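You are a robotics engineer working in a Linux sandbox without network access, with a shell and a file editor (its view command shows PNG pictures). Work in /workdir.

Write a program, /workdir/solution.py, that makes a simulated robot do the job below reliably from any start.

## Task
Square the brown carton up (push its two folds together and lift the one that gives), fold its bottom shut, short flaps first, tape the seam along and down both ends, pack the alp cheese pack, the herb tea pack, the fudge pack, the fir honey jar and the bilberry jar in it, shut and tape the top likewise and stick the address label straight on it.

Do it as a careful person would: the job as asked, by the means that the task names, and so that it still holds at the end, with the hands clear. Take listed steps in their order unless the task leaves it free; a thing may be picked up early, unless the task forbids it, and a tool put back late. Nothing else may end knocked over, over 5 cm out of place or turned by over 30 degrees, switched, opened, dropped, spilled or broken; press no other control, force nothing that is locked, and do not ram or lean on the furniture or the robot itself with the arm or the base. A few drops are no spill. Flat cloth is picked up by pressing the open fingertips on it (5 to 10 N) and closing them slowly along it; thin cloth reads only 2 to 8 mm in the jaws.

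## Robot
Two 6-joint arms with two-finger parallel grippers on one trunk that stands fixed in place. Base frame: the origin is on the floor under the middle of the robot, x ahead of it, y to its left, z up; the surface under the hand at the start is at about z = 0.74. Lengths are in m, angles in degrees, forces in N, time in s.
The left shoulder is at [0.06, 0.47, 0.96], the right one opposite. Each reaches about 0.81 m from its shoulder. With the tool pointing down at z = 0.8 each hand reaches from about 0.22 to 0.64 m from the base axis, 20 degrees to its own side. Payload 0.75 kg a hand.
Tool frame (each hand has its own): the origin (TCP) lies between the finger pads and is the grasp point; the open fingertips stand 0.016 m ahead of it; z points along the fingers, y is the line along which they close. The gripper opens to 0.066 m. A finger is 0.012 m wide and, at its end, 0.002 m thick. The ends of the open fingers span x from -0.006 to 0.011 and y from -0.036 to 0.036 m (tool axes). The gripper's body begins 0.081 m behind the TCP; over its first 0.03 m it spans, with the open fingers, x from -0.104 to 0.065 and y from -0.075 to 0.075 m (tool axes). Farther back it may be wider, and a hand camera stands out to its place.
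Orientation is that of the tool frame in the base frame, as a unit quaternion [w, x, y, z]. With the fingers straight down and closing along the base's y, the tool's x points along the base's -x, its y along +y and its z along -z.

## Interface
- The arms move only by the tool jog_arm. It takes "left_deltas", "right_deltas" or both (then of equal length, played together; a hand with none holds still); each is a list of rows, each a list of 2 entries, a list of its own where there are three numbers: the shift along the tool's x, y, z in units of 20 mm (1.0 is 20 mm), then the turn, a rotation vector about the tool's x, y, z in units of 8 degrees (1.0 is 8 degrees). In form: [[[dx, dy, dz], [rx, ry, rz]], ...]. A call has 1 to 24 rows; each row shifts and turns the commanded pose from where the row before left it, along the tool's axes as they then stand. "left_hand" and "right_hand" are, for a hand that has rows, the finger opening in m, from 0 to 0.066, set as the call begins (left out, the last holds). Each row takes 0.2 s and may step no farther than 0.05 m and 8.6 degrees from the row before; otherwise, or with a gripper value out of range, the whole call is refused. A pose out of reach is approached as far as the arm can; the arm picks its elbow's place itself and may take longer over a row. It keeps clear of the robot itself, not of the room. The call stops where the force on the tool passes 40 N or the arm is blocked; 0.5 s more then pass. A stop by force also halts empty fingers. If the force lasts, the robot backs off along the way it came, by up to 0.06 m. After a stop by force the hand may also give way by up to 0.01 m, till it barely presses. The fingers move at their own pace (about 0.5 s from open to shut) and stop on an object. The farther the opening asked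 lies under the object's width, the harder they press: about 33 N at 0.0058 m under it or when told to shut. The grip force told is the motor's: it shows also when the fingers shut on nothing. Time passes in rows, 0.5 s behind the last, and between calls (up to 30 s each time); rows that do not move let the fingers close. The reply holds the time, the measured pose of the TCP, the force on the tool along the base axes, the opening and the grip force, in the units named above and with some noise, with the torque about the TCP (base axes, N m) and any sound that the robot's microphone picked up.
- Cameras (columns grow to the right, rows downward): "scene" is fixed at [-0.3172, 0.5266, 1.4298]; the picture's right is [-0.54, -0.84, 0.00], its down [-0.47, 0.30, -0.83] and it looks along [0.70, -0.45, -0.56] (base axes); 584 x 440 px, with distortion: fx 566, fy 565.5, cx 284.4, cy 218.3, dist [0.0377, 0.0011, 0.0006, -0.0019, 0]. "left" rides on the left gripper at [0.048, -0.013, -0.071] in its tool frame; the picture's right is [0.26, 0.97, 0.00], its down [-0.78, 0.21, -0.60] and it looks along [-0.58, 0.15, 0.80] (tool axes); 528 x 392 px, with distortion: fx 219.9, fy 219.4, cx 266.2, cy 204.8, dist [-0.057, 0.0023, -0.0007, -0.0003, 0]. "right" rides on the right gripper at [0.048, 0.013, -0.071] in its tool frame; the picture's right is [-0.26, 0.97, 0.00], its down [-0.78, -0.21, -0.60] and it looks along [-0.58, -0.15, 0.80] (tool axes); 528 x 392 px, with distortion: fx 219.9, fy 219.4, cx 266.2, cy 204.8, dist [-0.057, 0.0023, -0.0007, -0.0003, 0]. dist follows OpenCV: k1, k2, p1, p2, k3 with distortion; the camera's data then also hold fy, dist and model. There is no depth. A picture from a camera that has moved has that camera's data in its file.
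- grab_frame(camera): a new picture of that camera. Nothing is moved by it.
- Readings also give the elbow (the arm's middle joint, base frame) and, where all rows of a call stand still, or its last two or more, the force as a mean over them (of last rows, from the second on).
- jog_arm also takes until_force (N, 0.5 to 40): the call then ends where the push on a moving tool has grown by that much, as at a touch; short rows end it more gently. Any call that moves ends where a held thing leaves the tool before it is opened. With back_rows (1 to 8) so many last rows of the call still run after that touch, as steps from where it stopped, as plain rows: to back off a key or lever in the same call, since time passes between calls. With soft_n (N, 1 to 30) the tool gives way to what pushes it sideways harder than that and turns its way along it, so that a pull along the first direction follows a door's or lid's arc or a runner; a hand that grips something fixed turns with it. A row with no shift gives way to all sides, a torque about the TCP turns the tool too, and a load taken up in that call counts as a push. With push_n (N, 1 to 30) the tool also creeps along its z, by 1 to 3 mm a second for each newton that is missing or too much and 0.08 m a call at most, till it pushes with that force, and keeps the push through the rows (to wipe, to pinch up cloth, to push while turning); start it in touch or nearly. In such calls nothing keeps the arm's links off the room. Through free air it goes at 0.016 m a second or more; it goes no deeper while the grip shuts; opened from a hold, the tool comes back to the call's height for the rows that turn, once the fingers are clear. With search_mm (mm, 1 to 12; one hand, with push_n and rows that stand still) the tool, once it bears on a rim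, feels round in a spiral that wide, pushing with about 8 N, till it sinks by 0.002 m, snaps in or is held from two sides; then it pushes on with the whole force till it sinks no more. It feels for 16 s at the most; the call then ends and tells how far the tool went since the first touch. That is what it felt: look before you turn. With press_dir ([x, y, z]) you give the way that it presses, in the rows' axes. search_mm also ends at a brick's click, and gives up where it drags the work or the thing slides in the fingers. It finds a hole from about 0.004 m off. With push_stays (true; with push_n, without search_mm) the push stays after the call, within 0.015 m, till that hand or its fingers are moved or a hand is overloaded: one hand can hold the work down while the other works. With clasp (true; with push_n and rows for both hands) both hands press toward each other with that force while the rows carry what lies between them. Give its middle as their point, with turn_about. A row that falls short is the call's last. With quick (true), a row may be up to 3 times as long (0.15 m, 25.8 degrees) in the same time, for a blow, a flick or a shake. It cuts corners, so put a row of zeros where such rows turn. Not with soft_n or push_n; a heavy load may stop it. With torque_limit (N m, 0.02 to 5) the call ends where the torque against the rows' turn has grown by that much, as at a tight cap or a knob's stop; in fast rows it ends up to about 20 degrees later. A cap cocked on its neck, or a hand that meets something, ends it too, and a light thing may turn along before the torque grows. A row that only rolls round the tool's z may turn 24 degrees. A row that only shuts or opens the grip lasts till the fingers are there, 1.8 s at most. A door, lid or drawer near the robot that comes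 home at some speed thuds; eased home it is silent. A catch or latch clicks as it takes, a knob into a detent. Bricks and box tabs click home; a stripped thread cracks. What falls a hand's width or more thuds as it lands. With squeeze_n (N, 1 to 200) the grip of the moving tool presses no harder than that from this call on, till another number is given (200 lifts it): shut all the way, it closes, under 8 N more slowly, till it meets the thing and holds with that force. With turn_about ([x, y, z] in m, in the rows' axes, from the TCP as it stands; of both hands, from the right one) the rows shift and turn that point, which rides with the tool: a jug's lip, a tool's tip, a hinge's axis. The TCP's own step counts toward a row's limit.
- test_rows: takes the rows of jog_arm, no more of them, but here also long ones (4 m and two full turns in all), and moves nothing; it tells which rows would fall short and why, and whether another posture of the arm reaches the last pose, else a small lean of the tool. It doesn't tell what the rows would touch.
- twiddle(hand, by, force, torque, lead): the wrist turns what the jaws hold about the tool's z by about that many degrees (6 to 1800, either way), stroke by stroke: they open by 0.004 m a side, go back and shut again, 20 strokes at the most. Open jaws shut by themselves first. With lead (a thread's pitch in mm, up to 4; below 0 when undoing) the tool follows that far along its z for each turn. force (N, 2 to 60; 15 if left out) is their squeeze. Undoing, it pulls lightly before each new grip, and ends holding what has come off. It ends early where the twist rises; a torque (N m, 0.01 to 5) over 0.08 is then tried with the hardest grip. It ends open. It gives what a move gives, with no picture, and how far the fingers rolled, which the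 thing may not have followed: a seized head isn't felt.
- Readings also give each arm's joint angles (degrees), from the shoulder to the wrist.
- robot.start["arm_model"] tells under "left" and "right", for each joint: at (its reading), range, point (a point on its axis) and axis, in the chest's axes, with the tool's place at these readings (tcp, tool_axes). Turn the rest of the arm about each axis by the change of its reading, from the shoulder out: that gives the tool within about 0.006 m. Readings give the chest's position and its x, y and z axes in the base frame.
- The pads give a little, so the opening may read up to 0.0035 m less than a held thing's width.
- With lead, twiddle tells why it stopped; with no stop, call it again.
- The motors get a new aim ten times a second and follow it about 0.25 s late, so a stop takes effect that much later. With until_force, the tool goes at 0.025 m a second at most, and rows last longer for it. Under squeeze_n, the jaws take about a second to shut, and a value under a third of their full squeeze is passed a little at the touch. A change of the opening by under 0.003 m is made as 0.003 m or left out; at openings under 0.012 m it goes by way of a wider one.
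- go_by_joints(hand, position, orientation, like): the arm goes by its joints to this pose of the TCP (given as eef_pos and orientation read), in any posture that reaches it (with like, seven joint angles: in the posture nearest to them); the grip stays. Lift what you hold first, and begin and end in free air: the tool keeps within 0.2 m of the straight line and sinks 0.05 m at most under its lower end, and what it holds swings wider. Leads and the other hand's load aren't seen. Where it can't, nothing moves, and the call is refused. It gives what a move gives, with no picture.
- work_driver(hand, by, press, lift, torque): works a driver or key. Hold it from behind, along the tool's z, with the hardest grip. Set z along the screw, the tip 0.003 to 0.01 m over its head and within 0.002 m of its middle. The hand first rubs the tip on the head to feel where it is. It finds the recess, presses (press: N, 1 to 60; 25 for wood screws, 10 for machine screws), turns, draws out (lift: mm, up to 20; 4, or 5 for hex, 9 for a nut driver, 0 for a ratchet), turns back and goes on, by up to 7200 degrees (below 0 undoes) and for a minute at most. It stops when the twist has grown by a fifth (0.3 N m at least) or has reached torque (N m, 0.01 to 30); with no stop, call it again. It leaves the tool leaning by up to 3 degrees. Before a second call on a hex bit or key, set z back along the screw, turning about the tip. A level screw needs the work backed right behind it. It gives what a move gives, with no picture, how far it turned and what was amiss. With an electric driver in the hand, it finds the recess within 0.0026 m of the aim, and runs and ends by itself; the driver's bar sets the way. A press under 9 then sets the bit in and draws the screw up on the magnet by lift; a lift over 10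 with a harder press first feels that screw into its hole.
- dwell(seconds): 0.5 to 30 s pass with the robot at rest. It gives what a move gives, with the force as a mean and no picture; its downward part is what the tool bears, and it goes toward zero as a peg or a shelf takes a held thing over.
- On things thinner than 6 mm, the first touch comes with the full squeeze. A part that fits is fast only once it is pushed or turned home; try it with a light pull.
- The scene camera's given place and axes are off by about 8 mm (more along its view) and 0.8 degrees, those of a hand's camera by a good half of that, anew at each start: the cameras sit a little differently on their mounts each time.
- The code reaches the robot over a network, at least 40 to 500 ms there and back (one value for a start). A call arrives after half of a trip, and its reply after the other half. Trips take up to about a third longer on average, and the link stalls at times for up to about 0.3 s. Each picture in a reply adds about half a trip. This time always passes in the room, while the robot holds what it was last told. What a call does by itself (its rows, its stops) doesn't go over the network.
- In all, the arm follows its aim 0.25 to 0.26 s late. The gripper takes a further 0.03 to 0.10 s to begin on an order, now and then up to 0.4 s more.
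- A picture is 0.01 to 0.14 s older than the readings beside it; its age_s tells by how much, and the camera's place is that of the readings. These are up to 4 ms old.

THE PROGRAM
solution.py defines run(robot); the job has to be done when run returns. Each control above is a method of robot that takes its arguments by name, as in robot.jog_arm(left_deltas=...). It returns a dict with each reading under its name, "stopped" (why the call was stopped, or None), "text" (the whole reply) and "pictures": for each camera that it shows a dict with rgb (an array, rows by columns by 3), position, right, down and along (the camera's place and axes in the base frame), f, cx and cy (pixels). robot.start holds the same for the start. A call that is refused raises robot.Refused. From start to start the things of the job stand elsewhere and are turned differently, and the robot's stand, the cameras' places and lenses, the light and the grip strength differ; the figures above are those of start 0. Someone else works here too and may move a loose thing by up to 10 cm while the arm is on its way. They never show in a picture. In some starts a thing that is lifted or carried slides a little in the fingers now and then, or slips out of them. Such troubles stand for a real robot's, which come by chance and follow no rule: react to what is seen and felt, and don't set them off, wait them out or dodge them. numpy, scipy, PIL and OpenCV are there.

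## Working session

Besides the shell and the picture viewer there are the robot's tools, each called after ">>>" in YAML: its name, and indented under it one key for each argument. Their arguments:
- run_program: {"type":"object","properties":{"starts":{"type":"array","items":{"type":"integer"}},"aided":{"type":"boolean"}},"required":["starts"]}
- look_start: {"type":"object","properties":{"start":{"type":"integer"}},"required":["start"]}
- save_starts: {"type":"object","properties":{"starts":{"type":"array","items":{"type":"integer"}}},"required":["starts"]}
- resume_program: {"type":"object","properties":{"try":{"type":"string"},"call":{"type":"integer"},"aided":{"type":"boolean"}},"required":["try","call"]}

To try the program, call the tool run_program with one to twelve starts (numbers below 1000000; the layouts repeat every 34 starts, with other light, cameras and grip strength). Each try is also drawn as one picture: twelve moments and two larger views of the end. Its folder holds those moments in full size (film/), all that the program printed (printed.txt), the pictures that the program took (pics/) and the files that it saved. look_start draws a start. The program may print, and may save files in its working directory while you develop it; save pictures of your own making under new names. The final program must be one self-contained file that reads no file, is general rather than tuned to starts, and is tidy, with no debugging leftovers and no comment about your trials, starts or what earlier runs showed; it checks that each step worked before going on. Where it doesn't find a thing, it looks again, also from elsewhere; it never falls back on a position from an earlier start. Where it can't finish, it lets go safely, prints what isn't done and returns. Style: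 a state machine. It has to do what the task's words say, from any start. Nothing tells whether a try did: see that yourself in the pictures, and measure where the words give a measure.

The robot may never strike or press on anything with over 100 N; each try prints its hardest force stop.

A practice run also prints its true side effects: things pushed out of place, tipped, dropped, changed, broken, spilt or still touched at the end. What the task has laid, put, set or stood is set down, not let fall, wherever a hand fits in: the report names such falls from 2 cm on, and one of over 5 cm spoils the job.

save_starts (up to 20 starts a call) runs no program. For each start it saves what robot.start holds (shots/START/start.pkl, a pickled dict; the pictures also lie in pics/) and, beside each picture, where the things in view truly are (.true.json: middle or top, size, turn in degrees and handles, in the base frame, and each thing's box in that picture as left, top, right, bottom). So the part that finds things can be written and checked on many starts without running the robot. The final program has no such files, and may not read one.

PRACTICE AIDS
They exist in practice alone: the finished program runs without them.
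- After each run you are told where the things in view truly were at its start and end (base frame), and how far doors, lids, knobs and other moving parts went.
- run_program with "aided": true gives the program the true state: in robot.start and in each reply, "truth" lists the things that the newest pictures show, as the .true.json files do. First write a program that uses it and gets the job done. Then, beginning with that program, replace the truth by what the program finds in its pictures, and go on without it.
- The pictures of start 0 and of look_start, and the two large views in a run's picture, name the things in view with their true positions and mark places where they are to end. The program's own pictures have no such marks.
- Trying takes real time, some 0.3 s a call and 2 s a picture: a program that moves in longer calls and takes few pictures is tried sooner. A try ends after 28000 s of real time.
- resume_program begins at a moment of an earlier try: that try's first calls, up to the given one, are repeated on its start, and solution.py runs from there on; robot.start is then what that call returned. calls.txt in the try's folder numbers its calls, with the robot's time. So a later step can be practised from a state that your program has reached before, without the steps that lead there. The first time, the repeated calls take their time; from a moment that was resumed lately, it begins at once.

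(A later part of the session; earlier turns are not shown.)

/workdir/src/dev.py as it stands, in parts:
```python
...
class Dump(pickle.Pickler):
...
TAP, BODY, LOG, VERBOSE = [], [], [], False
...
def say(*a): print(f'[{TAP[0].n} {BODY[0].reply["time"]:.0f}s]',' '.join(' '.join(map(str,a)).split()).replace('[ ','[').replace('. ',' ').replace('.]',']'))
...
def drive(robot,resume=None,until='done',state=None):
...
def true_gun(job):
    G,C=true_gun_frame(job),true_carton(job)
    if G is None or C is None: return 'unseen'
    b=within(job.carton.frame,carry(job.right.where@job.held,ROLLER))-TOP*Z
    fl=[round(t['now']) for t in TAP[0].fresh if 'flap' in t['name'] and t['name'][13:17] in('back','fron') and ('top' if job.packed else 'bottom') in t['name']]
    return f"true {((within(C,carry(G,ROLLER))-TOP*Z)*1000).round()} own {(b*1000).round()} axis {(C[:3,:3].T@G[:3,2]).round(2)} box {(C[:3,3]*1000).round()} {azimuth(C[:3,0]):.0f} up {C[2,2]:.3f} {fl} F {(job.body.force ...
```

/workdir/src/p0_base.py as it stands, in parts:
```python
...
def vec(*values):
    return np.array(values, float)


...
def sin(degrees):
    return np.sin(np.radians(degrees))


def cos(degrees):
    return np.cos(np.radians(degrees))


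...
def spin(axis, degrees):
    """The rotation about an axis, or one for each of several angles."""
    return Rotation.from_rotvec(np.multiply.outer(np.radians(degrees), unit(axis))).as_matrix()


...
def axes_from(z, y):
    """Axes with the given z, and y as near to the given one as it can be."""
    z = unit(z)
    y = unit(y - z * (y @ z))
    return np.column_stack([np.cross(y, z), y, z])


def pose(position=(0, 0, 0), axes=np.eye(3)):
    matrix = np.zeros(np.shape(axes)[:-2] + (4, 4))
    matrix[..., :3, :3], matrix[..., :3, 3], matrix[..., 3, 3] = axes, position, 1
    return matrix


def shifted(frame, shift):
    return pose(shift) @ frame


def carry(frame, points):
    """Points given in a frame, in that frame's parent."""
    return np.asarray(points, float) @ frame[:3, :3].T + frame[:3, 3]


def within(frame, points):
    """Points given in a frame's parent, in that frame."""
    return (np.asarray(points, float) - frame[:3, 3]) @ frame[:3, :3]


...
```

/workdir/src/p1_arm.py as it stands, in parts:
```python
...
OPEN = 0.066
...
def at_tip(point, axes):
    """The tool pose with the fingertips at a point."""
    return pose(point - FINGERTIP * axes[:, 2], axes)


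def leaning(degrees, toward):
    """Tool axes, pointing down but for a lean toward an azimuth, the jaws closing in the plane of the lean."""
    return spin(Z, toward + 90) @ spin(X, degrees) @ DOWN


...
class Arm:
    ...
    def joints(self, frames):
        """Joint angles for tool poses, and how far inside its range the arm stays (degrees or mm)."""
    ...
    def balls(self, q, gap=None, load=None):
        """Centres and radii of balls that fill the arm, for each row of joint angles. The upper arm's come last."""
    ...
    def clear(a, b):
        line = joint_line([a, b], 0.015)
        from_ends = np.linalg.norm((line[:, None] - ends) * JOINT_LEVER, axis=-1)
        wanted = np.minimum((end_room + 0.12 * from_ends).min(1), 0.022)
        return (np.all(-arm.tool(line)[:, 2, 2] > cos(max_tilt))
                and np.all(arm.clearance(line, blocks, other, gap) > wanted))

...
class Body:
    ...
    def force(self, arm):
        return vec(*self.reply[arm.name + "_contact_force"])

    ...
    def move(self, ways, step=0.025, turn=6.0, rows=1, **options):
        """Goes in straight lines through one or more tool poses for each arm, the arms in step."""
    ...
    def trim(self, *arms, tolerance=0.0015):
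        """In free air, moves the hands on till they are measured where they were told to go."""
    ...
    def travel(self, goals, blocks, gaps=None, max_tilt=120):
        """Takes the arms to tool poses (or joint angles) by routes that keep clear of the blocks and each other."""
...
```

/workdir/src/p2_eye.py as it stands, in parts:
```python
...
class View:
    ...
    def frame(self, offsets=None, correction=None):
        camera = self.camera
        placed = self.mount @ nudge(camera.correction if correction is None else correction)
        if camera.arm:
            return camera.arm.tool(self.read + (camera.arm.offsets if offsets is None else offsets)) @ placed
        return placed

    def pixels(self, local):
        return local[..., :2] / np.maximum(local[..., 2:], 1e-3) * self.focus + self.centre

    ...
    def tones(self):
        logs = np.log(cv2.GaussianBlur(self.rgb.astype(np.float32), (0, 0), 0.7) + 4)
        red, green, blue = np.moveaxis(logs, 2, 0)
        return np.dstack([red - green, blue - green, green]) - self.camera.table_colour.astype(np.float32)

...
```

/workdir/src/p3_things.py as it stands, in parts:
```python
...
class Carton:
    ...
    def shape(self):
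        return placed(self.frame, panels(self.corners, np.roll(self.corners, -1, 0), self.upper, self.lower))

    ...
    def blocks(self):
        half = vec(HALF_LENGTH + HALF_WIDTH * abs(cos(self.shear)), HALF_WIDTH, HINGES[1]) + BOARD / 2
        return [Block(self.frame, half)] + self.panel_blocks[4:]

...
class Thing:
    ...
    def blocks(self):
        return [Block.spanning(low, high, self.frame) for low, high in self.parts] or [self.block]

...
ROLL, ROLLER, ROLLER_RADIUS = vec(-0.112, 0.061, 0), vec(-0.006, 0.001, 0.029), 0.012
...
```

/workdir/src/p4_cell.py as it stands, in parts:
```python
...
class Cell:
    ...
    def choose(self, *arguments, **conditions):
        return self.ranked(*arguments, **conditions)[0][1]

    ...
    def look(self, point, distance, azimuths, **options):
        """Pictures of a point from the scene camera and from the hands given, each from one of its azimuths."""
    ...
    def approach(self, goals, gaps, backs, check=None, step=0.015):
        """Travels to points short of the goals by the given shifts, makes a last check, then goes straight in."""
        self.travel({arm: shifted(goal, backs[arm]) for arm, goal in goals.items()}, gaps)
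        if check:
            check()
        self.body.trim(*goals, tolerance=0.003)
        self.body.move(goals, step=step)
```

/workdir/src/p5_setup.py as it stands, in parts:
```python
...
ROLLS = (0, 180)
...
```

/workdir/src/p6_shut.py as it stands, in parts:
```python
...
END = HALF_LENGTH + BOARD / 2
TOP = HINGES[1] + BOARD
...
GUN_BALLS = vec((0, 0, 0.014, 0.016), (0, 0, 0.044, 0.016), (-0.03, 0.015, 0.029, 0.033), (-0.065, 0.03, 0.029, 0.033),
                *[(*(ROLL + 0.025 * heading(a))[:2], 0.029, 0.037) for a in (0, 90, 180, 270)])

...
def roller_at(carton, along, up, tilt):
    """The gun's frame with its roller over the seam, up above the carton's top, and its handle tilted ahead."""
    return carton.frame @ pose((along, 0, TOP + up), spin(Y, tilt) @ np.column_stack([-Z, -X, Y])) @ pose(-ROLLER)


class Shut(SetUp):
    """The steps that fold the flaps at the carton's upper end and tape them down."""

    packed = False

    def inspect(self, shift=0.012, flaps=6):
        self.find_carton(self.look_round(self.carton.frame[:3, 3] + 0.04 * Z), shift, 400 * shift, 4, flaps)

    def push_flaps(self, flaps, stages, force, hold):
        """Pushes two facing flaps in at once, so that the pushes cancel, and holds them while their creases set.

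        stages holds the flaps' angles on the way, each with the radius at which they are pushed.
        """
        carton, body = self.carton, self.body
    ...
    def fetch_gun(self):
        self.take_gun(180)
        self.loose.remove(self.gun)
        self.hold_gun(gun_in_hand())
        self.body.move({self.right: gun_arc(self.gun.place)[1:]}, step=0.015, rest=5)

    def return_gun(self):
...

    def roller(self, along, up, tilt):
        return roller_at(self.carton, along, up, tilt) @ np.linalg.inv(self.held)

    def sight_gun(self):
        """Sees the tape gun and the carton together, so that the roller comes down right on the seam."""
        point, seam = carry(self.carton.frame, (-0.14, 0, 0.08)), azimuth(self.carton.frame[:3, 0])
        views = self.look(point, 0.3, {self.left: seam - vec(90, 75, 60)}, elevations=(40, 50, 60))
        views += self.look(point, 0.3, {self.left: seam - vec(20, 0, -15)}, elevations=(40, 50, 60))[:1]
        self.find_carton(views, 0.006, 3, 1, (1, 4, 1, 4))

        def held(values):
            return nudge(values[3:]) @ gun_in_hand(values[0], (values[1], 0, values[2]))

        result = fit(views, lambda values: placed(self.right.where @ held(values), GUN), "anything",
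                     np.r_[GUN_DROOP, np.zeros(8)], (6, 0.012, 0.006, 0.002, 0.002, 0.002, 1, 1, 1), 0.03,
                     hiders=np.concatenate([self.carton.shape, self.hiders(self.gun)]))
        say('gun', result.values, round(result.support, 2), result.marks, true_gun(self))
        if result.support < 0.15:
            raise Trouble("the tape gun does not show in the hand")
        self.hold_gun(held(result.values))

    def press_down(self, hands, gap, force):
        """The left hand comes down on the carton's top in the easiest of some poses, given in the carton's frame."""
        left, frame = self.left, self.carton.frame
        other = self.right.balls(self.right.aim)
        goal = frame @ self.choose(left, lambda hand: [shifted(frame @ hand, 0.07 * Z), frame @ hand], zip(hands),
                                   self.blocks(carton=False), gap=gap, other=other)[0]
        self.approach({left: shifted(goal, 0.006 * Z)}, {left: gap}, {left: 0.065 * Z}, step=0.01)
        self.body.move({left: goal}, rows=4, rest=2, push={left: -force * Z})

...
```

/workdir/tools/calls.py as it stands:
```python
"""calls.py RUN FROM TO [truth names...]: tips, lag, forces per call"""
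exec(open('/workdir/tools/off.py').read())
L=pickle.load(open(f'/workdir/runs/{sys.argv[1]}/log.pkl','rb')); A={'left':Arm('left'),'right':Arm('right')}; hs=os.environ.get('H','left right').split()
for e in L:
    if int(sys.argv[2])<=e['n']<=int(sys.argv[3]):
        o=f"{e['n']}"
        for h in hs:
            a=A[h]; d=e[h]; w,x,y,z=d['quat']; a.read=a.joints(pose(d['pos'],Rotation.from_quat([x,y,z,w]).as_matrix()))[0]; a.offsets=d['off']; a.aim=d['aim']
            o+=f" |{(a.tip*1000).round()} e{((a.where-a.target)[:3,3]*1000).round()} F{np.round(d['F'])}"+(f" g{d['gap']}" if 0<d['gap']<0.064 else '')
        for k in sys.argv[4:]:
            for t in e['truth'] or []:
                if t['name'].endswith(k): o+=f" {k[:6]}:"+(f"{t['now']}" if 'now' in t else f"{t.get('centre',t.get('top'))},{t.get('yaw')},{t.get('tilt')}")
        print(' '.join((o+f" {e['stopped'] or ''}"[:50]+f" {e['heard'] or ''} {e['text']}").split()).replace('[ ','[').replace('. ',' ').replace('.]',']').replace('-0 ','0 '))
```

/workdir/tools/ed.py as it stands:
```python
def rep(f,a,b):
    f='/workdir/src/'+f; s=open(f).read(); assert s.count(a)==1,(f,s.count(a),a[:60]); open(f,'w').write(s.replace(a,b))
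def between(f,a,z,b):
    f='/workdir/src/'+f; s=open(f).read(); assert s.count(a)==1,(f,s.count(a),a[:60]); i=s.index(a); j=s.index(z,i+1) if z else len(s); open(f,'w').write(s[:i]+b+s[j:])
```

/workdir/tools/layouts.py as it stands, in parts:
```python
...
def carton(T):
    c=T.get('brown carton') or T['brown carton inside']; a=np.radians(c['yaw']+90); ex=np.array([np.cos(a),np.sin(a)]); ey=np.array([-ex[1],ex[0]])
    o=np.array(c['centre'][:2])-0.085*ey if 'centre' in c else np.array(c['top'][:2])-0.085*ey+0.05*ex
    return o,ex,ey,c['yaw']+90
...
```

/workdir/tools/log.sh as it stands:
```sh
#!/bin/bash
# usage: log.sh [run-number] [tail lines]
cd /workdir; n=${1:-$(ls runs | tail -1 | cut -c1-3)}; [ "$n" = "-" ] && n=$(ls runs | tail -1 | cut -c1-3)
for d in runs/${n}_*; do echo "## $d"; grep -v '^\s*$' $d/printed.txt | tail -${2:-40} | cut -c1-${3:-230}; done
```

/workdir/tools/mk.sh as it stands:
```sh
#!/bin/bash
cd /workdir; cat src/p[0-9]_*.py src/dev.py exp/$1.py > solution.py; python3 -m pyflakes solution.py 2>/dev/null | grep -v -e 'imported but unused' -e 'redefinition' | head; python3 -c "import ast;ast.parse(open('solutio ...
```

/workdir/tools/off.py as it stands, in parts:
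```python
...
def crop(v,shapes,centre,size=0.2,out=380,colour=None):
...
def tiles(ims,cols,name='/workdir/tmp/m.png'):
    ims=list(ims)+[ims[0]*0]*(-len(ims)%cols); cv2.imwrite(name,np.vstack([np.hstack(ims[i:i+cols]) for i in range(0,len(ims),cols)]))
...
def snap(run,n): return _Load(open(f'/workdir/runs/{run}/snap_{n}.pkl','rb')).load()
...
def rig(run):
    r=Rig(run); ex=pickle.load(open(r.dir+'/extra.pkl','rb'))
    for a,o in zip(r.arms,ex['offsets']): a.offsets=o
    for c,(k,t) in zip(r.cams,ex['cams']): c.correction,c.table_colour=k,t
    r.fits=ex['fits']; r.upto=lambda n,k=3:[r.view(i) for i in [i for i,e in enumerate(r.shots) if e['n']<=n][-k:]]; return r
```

```bash
cd /workdir; bash tools/log.sh - 80 210 | grep -v "confirm\| flat \|survey\|make_room\|table\|true_up\|stand_up\|thing" | sed 's/np.float64//g'; python tools/calls.py 058_start19 136 139
```

```text
## runs/058_start19
[54 85s] square
[58 87s] dict_values([(0.025, 35, -20, 0), (-0.018, 0, -20, 0)])
[73 105s] ahead -0.002755914479776903 0.0015534505245348128 [0.468 -0.074 0.759]
[77 111s] lag 0.0002 29.8
[93 144s] box [0.493 0.11 0.828] az 84 sh 90 [0 0 -0 0] sup 0.84 | true [0.488 0.105 0.828] az 84 up -0.00 bW90 lW90 rW90
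[93 144s] box [0.493 0.11 0.828] az 84 sh 90 [0 0 -0 1] sup 0.84 | true [0.488 0.105 0.828] az 84 up -0.00 bW90 lW90 rW90
[107 177s] fold_short_flaps
[111 180s] box [0.417 0.004 0.882] az 145 sh 88 [2 2 0 -1] sup 0.60 | true [0.409 0.002 0.881] az 145 up -1.00 bW93 lW87 rW87
[111 180s] box [0.417 0.004 0.882] az 144 sh 88 [2 2 -0 -0] sup 0.60 | true [0.409 0.002 0.881] az 145 up -1.00 bW93 lW87 rW87
[111 180s] box [0.417 0.004 0.882] az 145 sh 88 [2 2 0 -0] sup 0.60 | true [0.409 0.002 0.881] az 145 up -1.00 bW93 lW87 rW87
[111 180s] dict_values([(-0.025, 8, 0, 135), (-0.025, 28, 0, 315)]) 5.08
[122 207s] held [0.414 -0.002 0.882] az 143 up -1.00 bW92 lB143 lW88 rB122 rW88 [array([1., -1., 4]), array([-3., 4., 7])]
[129 217s] box [0.421 -0 0.882] az 144 sh 88 [87 -0 87 -1] sup 0.72 | true [0.413 -0.002 0.881] az 143 up -1.00 bW92 lB86 lW88 rB72 rW88
[129 217s] fold_long_flaps
[133 219s] box [0.421 -0.001 0.882] az 144 sh 88 [87 -0 85 -1] sup 0.72 | true [0.413 -0.002 0.881] az 143 up -1.00 bW92 lB86 lW88 rB72 rW88
[133 219s] dict_values([(0, 28, -25, 270), (0, 8, 0, 45)]) 2.43
EXC Trouble('the arm stopped: stopped in row 16 (left hand): the arm was blocked; the commanded pose is now the measured one') [('drive', 1836), ('step', 1766), ('fold_long_flaps', 1659), ('push_flaps', 1630), 
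calls 139 real 280s cpu 22s
## runs/058_start4
[55 89s] square
[59 91s] dict_values([(0, 26, 0, 180), (0, 0, 0, 0)])
[74 110s] ahead 0.0010638036167727727 -0.0005535039793621493 [0.37 -0.221 0.761]
[78 116s] lag 0.0008 30.2
[93 145s] box [0.349 -0.032 0.828] az 93 sh 90 [0 0 -0 0] sup 0.78 | true [0.345 -0.034 0.829] az 93 up 0.00 bW90 lW90 rW90
[93 145s] box [0.349 -0.032 0.828] az 93 sh 91 [1 1 -0 0] sup 0.79 | true [0.345 -0.034 0.829] az 93 up 0.00 bW90 lW90 rW90
[108 177s] fold_short_flaps
[112 181s] box [0.348 -0.058 0.882] az 145 sh 88 [-0 -0 0 -0] sup 0.74 | true [0.339 -0.061 0.881] az 145 up -1.00 bW93 lW87 rW87
[112 181s] dict_values([(0, 8, 0, 45), (0, 8, 25, 270)]) 2.83
[123 208s] held [0.345 -0.065 0.881] az 145 up -1.00 bW93 lB147 lW87 rB140 rW87 [array([2., 1., -1]), array([-3., 3., -3])]
[129 214s] box [0.351 -0.062 0.882] az 145 sh 88 [89 -0 86 -1] sup 0.75 | true [0.345 -0.065 0.881] az 144 up -1.00 bW92 lB89 lW88 rB84 rW88
[129 214s] fold_long_flaps
[133 216s] box [0.351 -0.062 0.882] az 145 sh 87 [88 0 86 -1] sup 0.78 | true [0.345 -0.065 0.881] az 144 up -1.00 bW92 lB89 lW88 rB84 rW88
[133 216s] dict_values([(0, 28, -25, 315), (-0.025, 8, 25, 180)]) 2.34
[143 238s] held [0.339 -0.06 0.881] az 147 up -1.00 bB90 bW88 fB90 fT2 lB90 lW92 rB90 [array([4., 6., 1]), array([-3., -3., -0])]
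[149 243s] box [0.344 -0.058 0.882] az 147 sh 91 [90 53 90 54] sup 0.78 | true [0.338 -0.061 0.881] az 147 up -1.00 bB52 bW88 fB52 fT2 lB89 lW92 rB89 rW92
[149 243s] dict_values([(0, 28, -50, 225), (0, 18, 25, 225)]) 1.08
[158 268s] held [0.337 -0.062 0.881] az 147 up -1.00 bB90 bW88 fB90 fT3 lB90 lW92 rB90 rW92 [array([-2., -0., 1]), array([-1., -1., -0])]
[164 273s] box [0.344 -0.058 0.882] az 147 sh 91 [90 54 90 55] sup 0.84 | true [0.34 -0.061 0.881] az 147 up -1.00 bB53 bW89 fB53 lB89 lW91 rB88 rW91
[164 273s] tape
[184 305s] box [0.344 -0.056 0.882] az 147 sh 91 [90 54 90 56] sup 0.84 | true [0.34 -0.061 0.881] az 147 up -1.00 bB53 bW89 fB53 lB89 lW91 rB88 rW91
[184 305s] gun [41.025 -0.002 -0.001 -0 -0 -0 -0.308 0.137 0.234] 0.6 302 true [-179 21 -15] own [-177 4 -25] axis [-0 0.99 0.1 ] box [340 -61 881] 147 up 1.000 [53, 53] F [-2 -3 -4] [-8 2 2]
[189 316s] (-0.14750000000000002, -0.05, -3) true [-148 4 -50] own [-148 2 -56] axis [0.01 1 -0.01] box [341 -60 881] 148 up 1.000 [90, 90] F [-4 -5 -4] [-4 2 31]
[193 319s] (-0.1355, -0.05, -3) true [-137 2 -45] own [-136 1 -51] axis [0.01 1 -0.02] box [341 -60 881] 148 up 1.000 [90, 90] F [-3 -6 -3] [-5 2 30]
[195 321s] (-0.1355, -0.05, -3) true [-137 3 -49] own [-125 3 -50] axis [0.04 1 -0.01] box [341 -59 881] 148 up 1.000 [90, 90] F [-8 -5 -2] [-4 1 31] rip
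[197 323s] (-0.1355, -0.002, 0) true [-136 4 -3] own [-122 3 -4] axis [0.04 1 -0.01] box [341 -59 882] 148 up 1.000 [90, 90] F [-4 -1 -8] [-2 0 31] rip
[199 328s] ((-0.1235), (0.012), 10.0) true [-134 8 4] own [-126 11 -0] axis [-0.01 1 -0.01] box [341 -59 881] 148 up 1.000 [90, 90] F [-3 -7 -1] [-4 1 30]
[202 334s] (0, 0.012, 15) true [-13 10 16] own [-7 6 11] axis [0.01 1 -0.01] box [341 -59 881] 148 up 1.000 [90, 90] F [-1 4 0] [-4 -0 29]
[211 354s] (0.1215, 0.012, 38) true [119 12 16] own [122 0 7] axis [0.03 1 -0 ] box [339 -60 881] 147 up 1.000 [90, 90] F [-4 4 -0] [-0 -1 22] rip
[213 359s] (0.1405, -0.003, 50) true [138 13 3] own [140 0 -7] axis [0.02 1 0 ] box [339 -60 881] 147 up 1.000 [90, 90] F [1 -1 -2] [-1 -1 22]
[215 360s] (0.1355, -0.01, 52) true [138 12 -12] own [130 5 -10] axis [0 1 0.01] box [339 -60 881] 147 up 1.000 [90, 90] F [6 -1 -2] [-2 -1 21] rip
[217 362s] (0.1355, -0.035, 52) true [138 15 -36] own [124 7 -30] axis [-0 1 0.02] box [339 -60 881] 147 up 1.000 [90, 90] F [7 0 -1] [-2 1 23]
[219 364s] (0.1355, -0.06, 52) true [137 14 -60] own [124 6 -54] axis [-0.01 1 0.02] box [339 -60 881] 147 up 1.000 [90, 90] F [6 -1 -1] [-1 -1 23]
[221 366s] (0.14550000000000002, -0.06, 52) true [157 6 -69] own [142 -2 -62] axis [0 1 -0.01] box [339 -60 881] 147 up 1.000 [90, 90] F [-5 4 -4] [-0 -1 24]
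[223 367s] (0.1605, -0.055, 52) true [172 4 -64] own [157 -3 -57] axis [-0 1 -0.02] box [339 -60 881] 147 up 1.000 [90, 90] F [-6 6 -4] [-1 -0 23]
[225 369s] (0.1605, -0.01, 52) true [174 7 -27] own [161 -2 -21] axis [-0 1 -0] box [339 -60 881] 147 up 1.000 [90, 90] F [-0 0 -7] [-0 -1 22]
[227 371s] (0.1605, 0.05, 50) true [177 6 32] own [164 -1 38] axis [-0 1 -0.01] box [339 -60 881] 147 up 1.000 [90, 90] F [5 -3 -2] [-1 -0 23]
[229 375s] (0, 0.09, 20) true [13 3 88] own [4 1 86] axis [-0.01 1 -0.01] box [339 -60 881] 147 up 1.000 [90, 90] F [1 -0 -7] [-1 -1 23] snap
[230 377s] return_gun
[236 396s] end
calls 236 real 529s cpu 27s
## runs/058_start8
[68 114s] square
[72 116s] dict_values([(0, 35, -20, 180), (0.018, 0, 0, 0)])
[84 132s] ahead 0.0007408870985668216 -0.001678740483377984 [0.399 -0.34 0.757]
[88 138s] lag -0.0009 30.4
[103 167s] box [0.355 -0.105 0.828] az 95 sh 91 [-0 0 0 -0] sup 0.91 | true [0.36 -0.104 0.829] az 95 up 0.00 bW90 lW90 rW90
[103 167s] box [0.355 -0.105 0.828] az 95 sh 91 [-0 0 0 -0] sup 0.91 | true [0.36 -0.104 0.829] az 95 up 0.00 bW90 lW90 rW90
[119 199s] fold_short_flaps
[123 203s] box [0.346 -0.056 0.882] az 145 sh 88 [1 1 0 -1] sup 0.77 | true [0.35 -0.056 0.881] az 145 up -1.00 bW92 lW88 rW88
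[123 203s] dict_values([(0, 8, 50, 180), (0, 8, 25, 270)]) 2.8
[134 229s] held [0.354 -0.058 0.881] az 145 up -1.00 bW92 lB145 lW88 rB139 rW88 [array([3., 5., 1]), array([-2., 0., 1])]
[140 238s] box [0.349 -0.059 0.882] az 145 sh 89 [87 1 85 -0] sup 0.74 | true [0.353 -0.058 0.881] az 145 up -1.00 bT2 bW92 lB88 lW88 rB83 rW88
[140 238s] fold_long_flaps
[144 241s] box [0.349 -0.06 0.882] az 145 sh 88 [86 1 85 -1] sup 0.75 | true [0.353 -0.058 0.881] az 145 up -1.00 bT2 bW92 lB88 lW88 rB83 rW88
[144 241s] dict_values([(0.025, 18, -25, 225), (-0.025, 8, 25, 180)]) 3.68
[154 267s] held [0.348 -0.058 0.881] az 148 up -1.00 bB90 bW88 fB90 lB90 lW92 rB90 rW92 [array([3., 4., 2]), array([2., -1., -0])]
[160 272s] box [0.344 -0.059 0.882] az 148 sh 92 [90 54 90 54] sup 0.90 | true [0.348 -0.057 0.881] az 148 up -1.00 bB52 bW88 fB52 lB89 lW92 rB89 rW92
[160 272s] dict_values([(0, 28, -25, 135), (0, 18, 25, 225)]) 0.63
[169 296s] held [0.346 -0.058 0.881] az 148 up -1.00 bB90 bW88 fB90 lB90 lW92 rB90 rW92 [array([1., 1., 0]), array([-1., -1., 0])]
[175 303s] box [0.344 -0.06 0.882] az 148 sh 91 [90 54 90 55] sup 0.90 | true [0.349 -0.058 0.881] az 148 up -1.00 bB53 bW89 fB53 lB88 lW91 rB88 rW91
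[175 303s] tape
[195 338s] box [0.343 -0.06 0.882] az 148 sh 92 [90 55 90 55] sup 0.88 | true [0.349 -0.058 0.881] az 148 up -1.00 bB53 bW89 fB53 lB88 lW91 rB88 rW91
[195 338s] gun [47.544 0.005 -0.006 0 -0 -0.001 0.161 -0.023 0.374] 0.65 390 true [-178 5 -20] own [-176 2 -28] axis [0 1 -0.02] box [349 -58 881] 148 up 1.000 [53, 53] F [2 2 -4] [-7 2 1]
[201 349s] (-0.14750000000000002, -0.05, -3) true [-148 3 -46] own [-147 0 -53] axis [0 1 -0.01] box [350 -56 881] 148 up 1.000 [90, 90] F [-1 -1 -2] [-6 4 34]
[205 353s] (-0.1355, -0.05, -3) true [-137 5 -43] own [-138 1 -51] axis [0 1 -0.01] box [351 -55 881] 149 up 1.000 [90, 90] F [-4 -6 -3] [-7 4 33]
[207 354s] (-0.1355, -0.05, -3) true [-137 8 -46] own [-126 3 -49] axis [0.05 1 0.01] box [350 -55 881] 149 up 1.000 [90, 90] F [-9 -5 -3] [-5 3 34] rip
[209 357s] (-0.1355, -0.002, 0) true [-136 5 3] own [-124 3 -2] axis [0.04 1 -0 ] box [350 -55 882] 148 up 1.000 [90, 90] F [-4 -2 -6] [-5 3 33] rip
[211 362s] ((-0.1235), (0.012), 10.0) true [-130 12 9] own [-127 8 3] axis [0.01 1 0.02] box [351 -54 881] 149 up 1.000 [90, 90] F [-4 -6 0] [-7 3 30]
[214 368s] (0, 0.012, 15) true [-15 12 17] own [-11 7 10] axis [0.02 1 0.01] box [351 -54 881] 148 up 1.000 [90, 90] F [-4 6 -2] [-2 1 31]
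EXC Trouble('the arm stopped: stopped in row 10 (left hand): the arm was blocked; the commanded pose is now the measured one') [('drive', 1836), ('step', 1766), ('tape', 1740), ('press_down', 1711), ('approach'
calls 216 real 467s cpu 33s
138 |[488 92 986] e[0 1 -8] F[6 -4 2] |[353 -93 992] e[0 0 -2] F[4 4 2]
139 |[510 101 984] e[66 72 23] F[-2 2 -1] |[395 -42 992] e[-5 -13 32] F[2 2 6] stopped in row 16 (left hand): the arm was blocke
```

```bash
cd /workdir; cat > tmp/a.py <<'E'
exec(open('/workdir/tools/off.py').read())
r=rig('058_start4'); j=snap('058_start4',230); c=j.carton.frame[:3,3]+0.06*Z
ims=[crop(r.upto(n,1)[0],[],c,0.2,330) for n in (202,211,215,219,223,225,227,229)]
r8=rig('058_start8'); ims+=[crop(r8.upto(214,1)[0],[],c,0.25,330)]
for f in sorted(glob.glob('/workdir/runs/058_start4/film/*'))[-2:]+sorted(glob.glob('/workdir/runs/058_start8/film/*'))[-1:]: print(f); i=cv2.imread(f); h=i.shape[0]; w=i.shape[1]; ims.append(cv2.resize(i[:,(w-h)//2:(w+h)//2],(330,330)))
tiles(ims,4)
E
python tmp/a.py; ls runs/058_start4/film; H=left python tools/calls.py 058_start8 212 216
```

```text
/workdir/runs/058_start4/film/10_369s.png
/workdir/runs/058_start4/film/11_396s.png
/workdir/runs/058_start8/film/11_373s.png
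00_0s.png
01_49s.png
02_89s.png
03_134s.png
04_190s.png
05_236s.png
06_302s.png
07_323s.png
08_354s.png
09_364s.png
10_369s.png
11_396s.png
212 |[278 -15 943] e[2 3 2] F[3 -4 30] rip, rip, rip
213 |[278 -15 943] e[2 3 2] F[1 -2 31]
215 |[268 -14 967] e[-6 4 -14] F[-5 9 -16]
216 |[246 -42 982] e[-131 -41 -31] F[2 -3 1] stopped in row 10 (left hand): the arm was blocke rip
```

View /workdir/tmp/m.png

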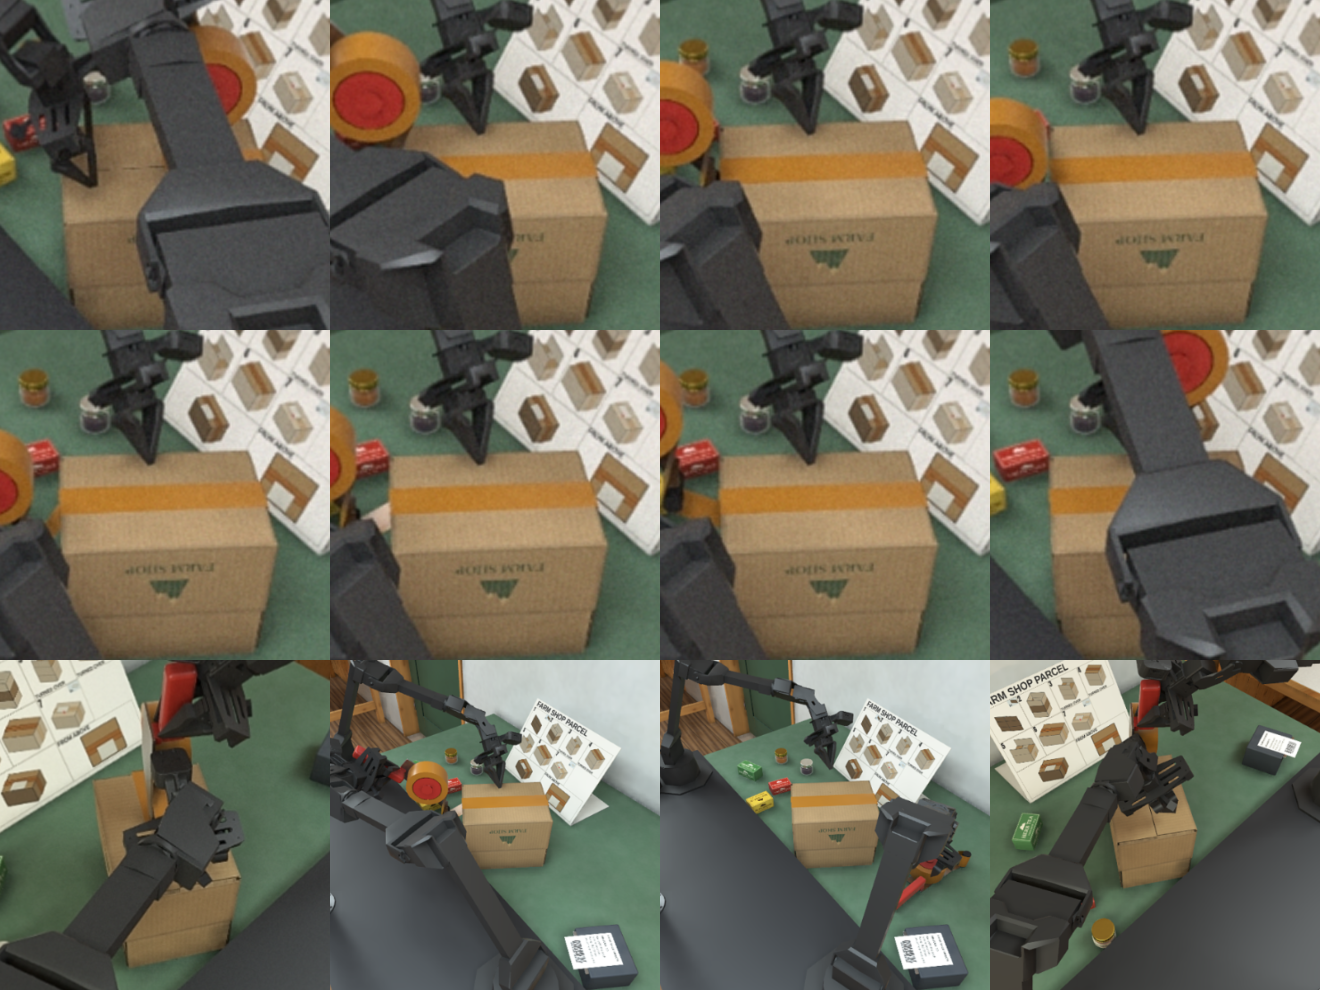

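```bash
cd /workdir; cat > exp/r.py <<'E'
def main(robot):
    j=drive(robot,('058_start4',236),state='done'); c=j.carton
    j.look(carry(c.frame,(0.12,0,0.02)),0.25,{j.left:(100,120,140)},elevations=(20,30,40))
    j.look(carry(c.frame,(-0.12,0,0.02)),0.25,{j.right:(-100,-80,-60)},elevations=(20,30,40))
E
bash tools/mk.sh r
```

```text
(no output)
```

>>> resume_program:
  try: "058_start4"
  call: 236
  aided: true

```text
start 4: the program ran to its end; ended at 403 s after 6 calls; force stops 0; side effects: none; picture: runs/059_start4/film.png
truly, at the start (base frame, m): brown carton middle [0.271, 0.074, 0.742], turned -78.0 degrees; alp cheese pack middle [0.249, 0.256, 0.761], turned 179.0 degrees; brown carton inside top [0.222, 0.064, 0.828], turned -78.0 degrees; herb tea pack middle [0.317, 0.451, 0.762], turned -71.0 degrees; fudge pack middle [0.364, 0.299, 0.756], turned -11.0 degrees; fir honey jar middle [0.474, 0.462, 0.764], turned -168.0 degrees; bilberry jar middle [0.515, 0.333, 0.764], turned -174.0 degrees; address label middle [0.265, -0.484, 0.815], turned -121.0 degrees; brown carton back top flap middle [0.402, -0.072, 0.752], turned to 0.0 degrees (shut 90.0, open 0.0); brown carton back wall middle [0.305, -0.092, 0.752], turned to 178.0 degrees (shut 90.0, open 0.0); brown carton front top flap middle [0.368, 0.095, 0.742], turned to 0.0 degrees (shut 90.0, open 0.0); brown carton left top flap middle [0.357, 0.128, 0.749], turned to 0.0 degrees (shut 90.0, open 0.0); brown carton left wall middle [0.264, 0.109, 0.749], turned to 2.0 degrees (shut 90.0, open 0.0); brown carton back bottom flap middle [0.209, -0.112, 0.752], turned to 0.0 degrees (shut 90.0, open 0.0); brown carton left bottom flap middle [0.171, 0.089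, 0.749], turned to 0.0 degrees (shut 90.0, open 0.0); leaflet middle [0.702, 0.076, 0.873], turned -95.0 degrees
truly, at the end (base frame, m): brown carton middle [0.294, -0.127, 0.881], turned -33.0 degrees; alp cheese pack middle [0.249, 0.256, 0.761], turned 179.0 degrees; brown carton inside top [0.341, -0.054, 0.931], turned -33.0 degrees; herb tea pack middle [0.317, 0.451, 0.762], turned -71.0 degrees; fudge pack middle [0.364, 0.299, 0.756], turned -11.0 degrees; fir honey jar middle [0.474, 0.462, 0.764], turned -168.0 degrees; bilberry jar middle [0.515, 0.333, 0.764], turned -174.0 degrees; address label middle [0.265, -0.484, 0.815], turned -121.0 degrees; brown carton left bottom flap middle [0.274, -0.01, 0.933], turned to 90.3 degrees (shut 90.0, open 0.0); brown carton right bottom flap middle [0.406, -0.097, 0.933], turned to 90.1 degrees (shut 90.0, open 0.0); brown carton left wall middle [0.238, 0.013, 0.881], turned to 90.6 degrees (shut 90.0, open 0.0); brown carton right wall middle [0.443, -0.119, 0.881], turned to 90.6 degrees (shut 90.0, open 0.0); brown carton back bottom flap middle [0.363, -0.016, 0.937], turned to 90.3 degrees (shut 90.0, open 0.0); brown carton front bottom flap middle [0.317, -0.091, 0.937], turned to 90.2 degrees (shut 90.0, open 0.0); brown carton back wall middle [0.386, 0.02, 0.881], turned to 89.4 degrees (shut 90.0, open 0.0); brown carton left top flap middle [0.238, 0.013, 0.787], turned to 0.0 degrees (shut 90.0, open 0.0)
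truly, parts that move: brown carton back top flap turns from 90 (shut) to 0 (open) degrees: 0 at the start, -0.3 to 2.3 on the way, 1.8 at the end; brown carton back wall turns from 90 (shut) to 0 (open) degrees: 178 at the start, 45 to 178 on the way, 89.4 at the end; brown carton front top flap turns from 90 (shut) to 0 (open) degrees: 0 at the start, -0.7 to 2.9 on the way, 0.4 at the end; brown carton left top flap turns from 90 (shut) to 0 (open) degrees: 0 at the start, 0 to 0 on the way, 0 at the end; brown carton left wall turns from 90 (shut) to 0 (open) degrees: 2 at the start, 2 to 135 on the way, 90.6 at the end; brown carton back bottom flap turns from 90 (shut) to 0 (open) degrees: 0 at the start, -2.6 to 90.3 on the way, 90.3 at the end; brown carton left bottom flap turns from 90 (shut) to 0 (open) degrees: 0 at the start, 0 to 146.7 on the way, 90.3 at the end; brown carton front bottom flap turns from 90 (shut) to 0 (open) degrees: 90.2 at the start, 90.2 to 90.2 on the way, 90.2 at the end
```

```bash
cd /workdir; cat > tmp/a.py <<'E'
exec(open('/workdir/tools/off.py').read())
r=rig('059_start4'); j=snap('058_start4',236); c=j.carton
V=r.upto(999,4)
tiles([crop(V[0],[],carry(c.frame,(0.12,0,0)),0.16,450),crop(V[2],[],carry(c.frame,(-0.12,0,0)),0.16,450),crop(V[3],[],c.frame[:3,3],0.2,450)],3)
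for v in V[0],V[2],V[3]:
    T=v.tones()
    for p in (0,0.008,TOP),(0,0.055,TOP),(END,0.008,TOP-0.02),(END,0.055,TOP-0.02),(-END,0.008,TOP-0.02),(-END,0.055,TOP-0.02):
        u=v.pixels(within(v.frame(),carry(c.frame,p))).astype(int); print(T[min(u[1],391),min(u[0],527)],end=' ')
    print()
E
python tmp/a.py
```

```text
[ 0.591 -0.682  0.087] [ 0.391 -0.083  0.284] [ 0.651 -0.774 -0.278] [ 0.401 -0.104 -0.03 ] [ 0.578 -0.595  0.147] [ 0.397 -0.082  0.229] 
[ 0.519 -0.29   0.078] [ 0.384 -0.108  0.171] [ 0.397 -0.113  0.188] [ 0.378 -0.085  0.218] [ 0.565 -0.34  -0.433] [ 0.434 -0.207 -0.417] 
[ 0.606 -0.587  0.055] [ 0.404 -0.087  0.241] [ 0.393 -0.075  0.224] [ 0.381 -0.048  0.163] [0.315 0.028 0.16 ] [ 0.229  0.212 -0.449] 
```

View /workdir/tmp/m.png

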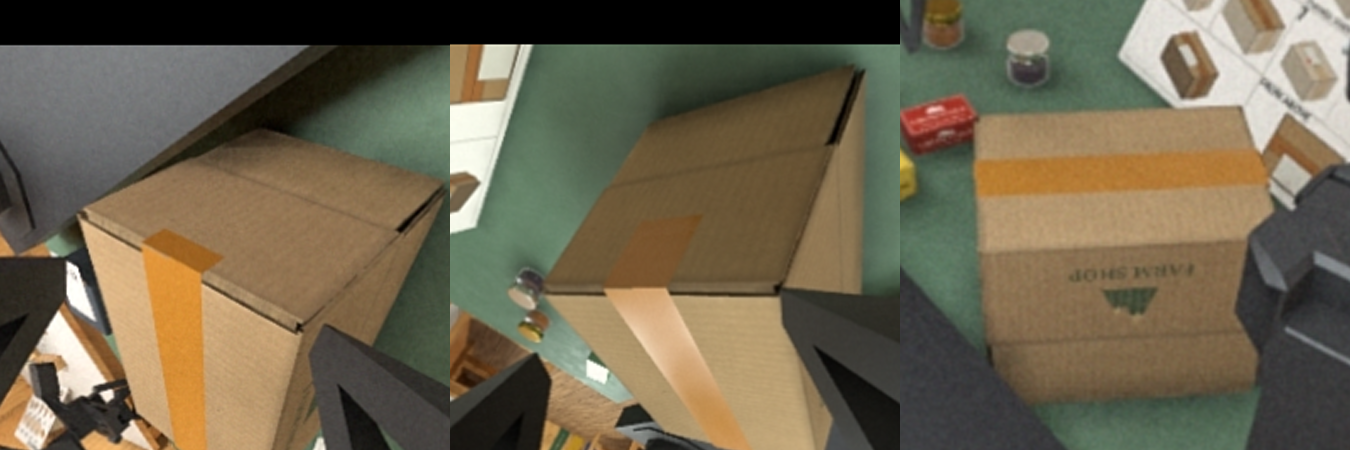

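```bash
cd /workdir; cat >> src/dev.py <<'E'
def mark(job): Dump(open(f'snap_{TAP[0].n}.pkl','wb')).dump(job); say('mark')
E
cat > tmp/e.py <<'E'
exec(open('/workdir/tools/ed.py').read())
rep('p6_shut.py','''for a in (0, 90, 180, 270)])''','''for a in (0, 90, 180, 270)],
                (-0.17, 0.035, 0.015, 0.02), (-0.17, 0.06, 0.015, 0.02))''')
between('p6_shut.py','    def roller(','    def sight_gun(','''    def roller(self, along, up, tilt):
        return shifted(roller_at(self.carton, along, up, tilt), self.swerve * self.carton.frame[:3, 1]) @ np.linalg.inv(self.held)

''')
rep('p6_shut.py','''    packed = False
''','''    packed = False
    swerve = 0.0            # how far beside the seam the roller is aimed, so that it runs on it
''')
between('p6_shut.py','    def press_down(',None,'''    def press_down(self, hands, gap, force, rollers):
        """The left hand comes down on the carton's top in the easiest of some poses, given in the carton's frame.

        rollers are stages that the tape gun goes through meanwhile.
        """
        left, frame = self.left, self.carton.frame
        other = self.right.balls(self.right.joints([self.roller(*stage) for stage in rollers])[0])
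        other = other[0].reshape(1, -1, 3), np.tile(other[1], len(rollers))
        goal = frame @ self.choose(left, lambda hand: [shifted(frame @ hand, 0.06 * Z), frame @ hand], zip(hands),
                                   self.blocks(carton=False), gap=gap, other=other)[0]
        self.approach({left: shifted(goal, 0.008 * Z)}, {left: gap}, {left: 0.06 * Z}, step=0.01)
        self.body.move({left: shifted(goal, 0.003 * Z)}, rows=4, rest=2, push={left: -force * Z})

    def lift_left(self):
        left = self.left
        self.body.move({left: shifted(left.where, 0.02 * Z) @ pose(-0.04 * Z)}, step=0.01, push={left: 0 * Z})

    def roll(self, stages, force, step=0.006, rest=1):
        """Leads the roller through stages (along, up, tilt), pushing along and up with the two forces given."""
        right, axes = self.right, self.carton.frame[:3, :3]
        self.body.move({right: [self.roller(*stage) for stage in stages]}, step=step, turn=3, rest=rest,
                       push={right: axes @ (force[0], 0, force[1])})
        aside = within(self.carton.frame, carry(right.where, right.push_point))[1]
        self.swerve = np.clip(self.swerve - 0.6 * aside, -0.015, 0.015)
        heard = self.body.sounds[:]; self.body.sounds.clear(); self.snap('scene'); say(np.round(stages[-1], 3), true_gun(self), heard)

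    def tape(self):
        """Holds the long flaps down and draws the tape up the far end, along the seam and down the near end."""
        body, left, right = self.body, self.left, self.right
        wall, top = END + ROLLER_RADIUS, ROLLER_RADIUS
        if self.held is None:
            self.fetch_gun()
        self.swerve = 0.0
        self.travel({right: self.roller(-wall - 0.04, -0.02, 0)}, max_tilt=75)
        self.sight_gun()
        self.press_down([at_tip(vec(0.08, 0, TOP), axes_from(-Z - lean * X, Y) @ spin(Z, roll))
                         for lean in (0.55, 0.4) for roll in ROLLS], OPEN, 11, [(-0.045, top, 8)])
        self.roll([(-wall - 0.012, -0.05, -3)], (0, 0), 0.012)
        body.trim(right)
        self.roll([(-wall, -0.05, -3)], (3, 0), 0.003, 3)
        self.roll([(-wall, -0.002, 0)], (3, 0))
        self.roll([(-END - top * cos(a), top * sin(a), a / 15) for a in (30, 60, 90)], (0, -4), 0.003)
        self.roll([(-0.085, top, 8)], (0, -5))
        self.roll([(-0.045, top, 8)], (0, -5))
        self.lift_left()
        self.carton.upper[:] = 90
        self.press_down([at_tip(vec(0, -0.066, TOP), leaning(lean, toward) @ spin(Z, roll))
                         for lean, toward in ((42, -65), (48, -75)) for roll in ROLLS], 0, 11,
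                        [(-0.045, top, 8), (0.02, top, 20), (0.07, top, 32)])
        for along, tilt in (0.02, 20), (0.07, 32), (END - 0.004, 48):
            self.roll([(along, top, tilt)], (0, -5))
        self.roll([(END + 0.007, top + 0.003, 54), (wall + 0.002, top + 0.002, 58), (wall + 0.006, 0.007, 62),
                   (wall + 0.003, 0, 66)], (0, 0), 0.004)
        self.roll([(wall, -0.01, 66)], (-3, 0), 0.004)
        self.roll([(wall, -0.035, 66)], (-3, 0), 0.005)
        self.roll([(wall, -0.06, 66)], (-3, 0), 0.005)
        mark(self)
''')
E
python tmp/e.py; cat > exp/r.py <<'E'
def main(robot):
    j=drive(robot,('058_start4',164),until='return_gun'); c=j.carton; wall=END+ROLLER_RADIUS
    for g in 58,50,42,34:
        j.roll([(wall,-0.06,g)],(-3,0),0.005)
        if 'snap' in str(LOG[-1]['heard']): break
    for a,z,g in (0.01,-0.06,40),(0.03,-0.06,45),(0.05,-0.06,45),(0.07,-0.05,45),(0.07,0,45),(0.06,0.05,40),(-0.03,0.08,30),(-0.12,0.09,20): j.roll([(wall+a,z,g)],(0,0),0.008)
    j.lift_left(); j.return_gun()
    j.look(carry(c.frame,(0.12,0,0.02)),0.25,{j.left:(100,120,140)},elevations=(20,30,40))
    j.look(carry(c.frame,(-0.12,0,0.02)),0.25,{j.right:(-100,-80,-60)},elevations=(20,30,40))
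E
bash tools/mk.sh r; cat > tmp/ends.py <<'E'
exec(open('/workdir/tools/off.py').read())
run=sys.argv[1]; r=rig(run); j=snap(run,max(int(f.split('_')[-1][:-4]) for f in glob.glob(r.dir+'/snap_*'))); c=j.carton
V=r.upto(9999,4)
tiles([crop(V[0],[],carry(c.frame,(0.12,0,0)),0.16,400),crop(V[2],[],carry(c.frame,(-0.12,0,0)),0.16,400),crop(V[3],[],c.frame[:3,3],0.2,400)],3)
E
```

```text
(no output)
```

>>> resume_program:
  try: "058_start4"
  call: 164
  aided: true

```text
start 4: the program ran to its end; ended at 306 s after 20 calls; force stops 0; side effects: w tape gun is still touched; picture: runs/060_start4/film.png
truly, at the start (base frame, m): brown carton middle [0.271, 0.074, 0.742], turned -78.0 degrees; alp cheese pack middle [0.249, 0.256, 0.761], turned 179.0 degrees; brown carton inside top [0.222, 0.064, 0.828], turned -78.0 degrees; herb tea pack middle [0.317, 0.451, 0.762], turned -71.0 degrees; fudge pack middle [0.364, 0.299, 0.756], turned -11.0 degrees; fir honey jar middle [0.474, 0.462, 0.764], turned -168.0 degrees; bilberry jar middle [0.515, 0.333, 0.764], turned -174.0 degrees; address label middle [0.265, -0.484, 0.815], turned -121.0 degrees; brown carton back top flap middle [0.402, -0.072, 0.752], turned to 0.0 degrees (shut 90.0, open 0.0); brown carton back wall middle [0.305, -0.092, 0.752], turned to 178.0 degrees (shut 90.0, open 0.0); brown carton front top flap middle [0.368, 0.095, 0.742], turned to 0.0 degrees (shut 90.0, open 0.0); brown carton left top flap middle [0.357, 0.128, 0.749], turned to 0.0 degrees (shut 90.0, open 0.0); brown carton left wall middle [0.264, 0.109, 0.749], turned to 2.0 degrees (shut 90.0, open 0.0); brown carton back bottom flap middle [0.209, -0.112, 0.752], turned to 0.0 degrees (shut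 90.0, open 0.0); brown carton left bottom flap middle [0.171, 0.089, 0.749], turned to 0.0 degrees (shut 90.0, open 0.0); leaflet middle [0.702, 0.076, 0.873], turned -95.0 degrees
truly, at the end (base frame, m): brown carton middle [0.294, -0.135, 0.881], turned -33.0 degrees; alp cheese pack middle [0.249, 0.256, 0.761], turned 179.0 degrees; brown carton inside top [0.341, -0.062, 0.931], turned -33.0 degrees; herb tea pack middle [0.317, 0.451, 0.762], turned -71.0 degrees; fudge pack middle [0.364, 0.299, 0.756], turned -11.0 degrees; fir honey jar middle [0.474, 0.462, 0.764], turned -168.0 degrees; bilberry jar middle [0.515, 0.333, 0.764], turned -174.0 degrees; address label middle [0.265, -0.484, 0.815], turned -121.0 degrees; red tape gun middle [0.519, -0.203, 1.084], turned -122.0 degrees; brown carton back bottom flap middle [0.367, -0.017, 0.963], turned to 53.4 degrees (shut 90.0, open 0.0); brown carton front bottom flap middle [0.312, -0.106, 0.963], turned to 53.3 degrees (shut 90.0, open 0.0); brown carton right bottom flap middle [0.405, -0.105, 0.935], turned to 88.2 degrees (shut 90.0, open 0.0); brown carton left bottom flap middle [0.274, -0.018, 0.934], turned to 88.6 degrees (shut 90.0, open 0.0); brown carton back wall middle [0.386, 0.012, 0.881], turned to 89.2 degrees (shut 90.0, open 0.0); brown carton right wall middle [0.442, -0.127, 0.881], turned to 90.8 degrees (shut 90.0, open 0.0); brown carton left wall middle [0.237, 0.005, 0.881], turned to 90.8 degrees (shut 90.0, open 0.0)
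truly, parts that move: brown carton back top flap turns from 90 (shut) to 0 (open) degrees: 0 at the start, -0.3 to 2.1 on the way, 0.4 at the end; brown carton back wall turns from 90 (shut) to 0 (open) degrees: 178 at the start, 45 to 178 on the way, 89.2 at the end; brown carton front top flap turns from 90 (shut) to 0 (open) degrees: 0 at the start, -0.7 to 2.9 on the way, 1.5 at the end; brown carton left top flap turns from 90 (shut) to 0 (open) degrees: 0 at the start, 0 to 0 on the way, 0 at the end; brown carton left wall turns from 90 (shut) to 0 (open) degrees: 2 at the start, 2 to 135 on the way, 90.8 at the end; brown carton back bottom flap turns from 90 (shut) to 0 (open) degrees: 0 at the start, -2.6 to 90.3 on the way, 53.4 at the end; brown carton left bottom flap turns from 90 (shut) to 0 (open) degrees: 0 at the start, 0 to 146.7 on the way, 88.6 at the end; brown carton front bottom flap turns from 90 (shut) to 0 (open) degrees: 53.3 at the start, 53.3 to 53.3 on the way, 53.3 at the end
```

```bash
cd /workdir; bash tools/log.sh - 80 210 | grep -v "confirm\| flat \|survey\|make_room\|table\|true_up\|stand_up\|thing" | sed 's/np.float64//g'
```

```text
## runs/060_start4
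[164 273s] tape
[184 305s] box [0.344 -0.057 0.882] az 148 sh 91 [90 54 90 56] sup 0.82 | true [0.34 -0.061 0.881] az 147 up -1.00 bB53 bW89 fB53 lB89 lW91 rB88 rW91
[184 305s] gun [42.039 0.001 -0.001 0 -0 -0 -0.015 0.113 -0.031] 0.01 296 true [-180 119 47] own [-177 3 -20] axis [0 0.71 0.7 ] box [340 -61 881] 147 up 1.000 [53, 53] F [-2 -2 -5] [-7 1 2]
EXC Trouble('the tape gun does not show in the hand') [('drive', 1846), ('step', 1776), ('tape', 1741), ('sight_gun', 1704)]
calls 184 real 44s cpu 2s
```

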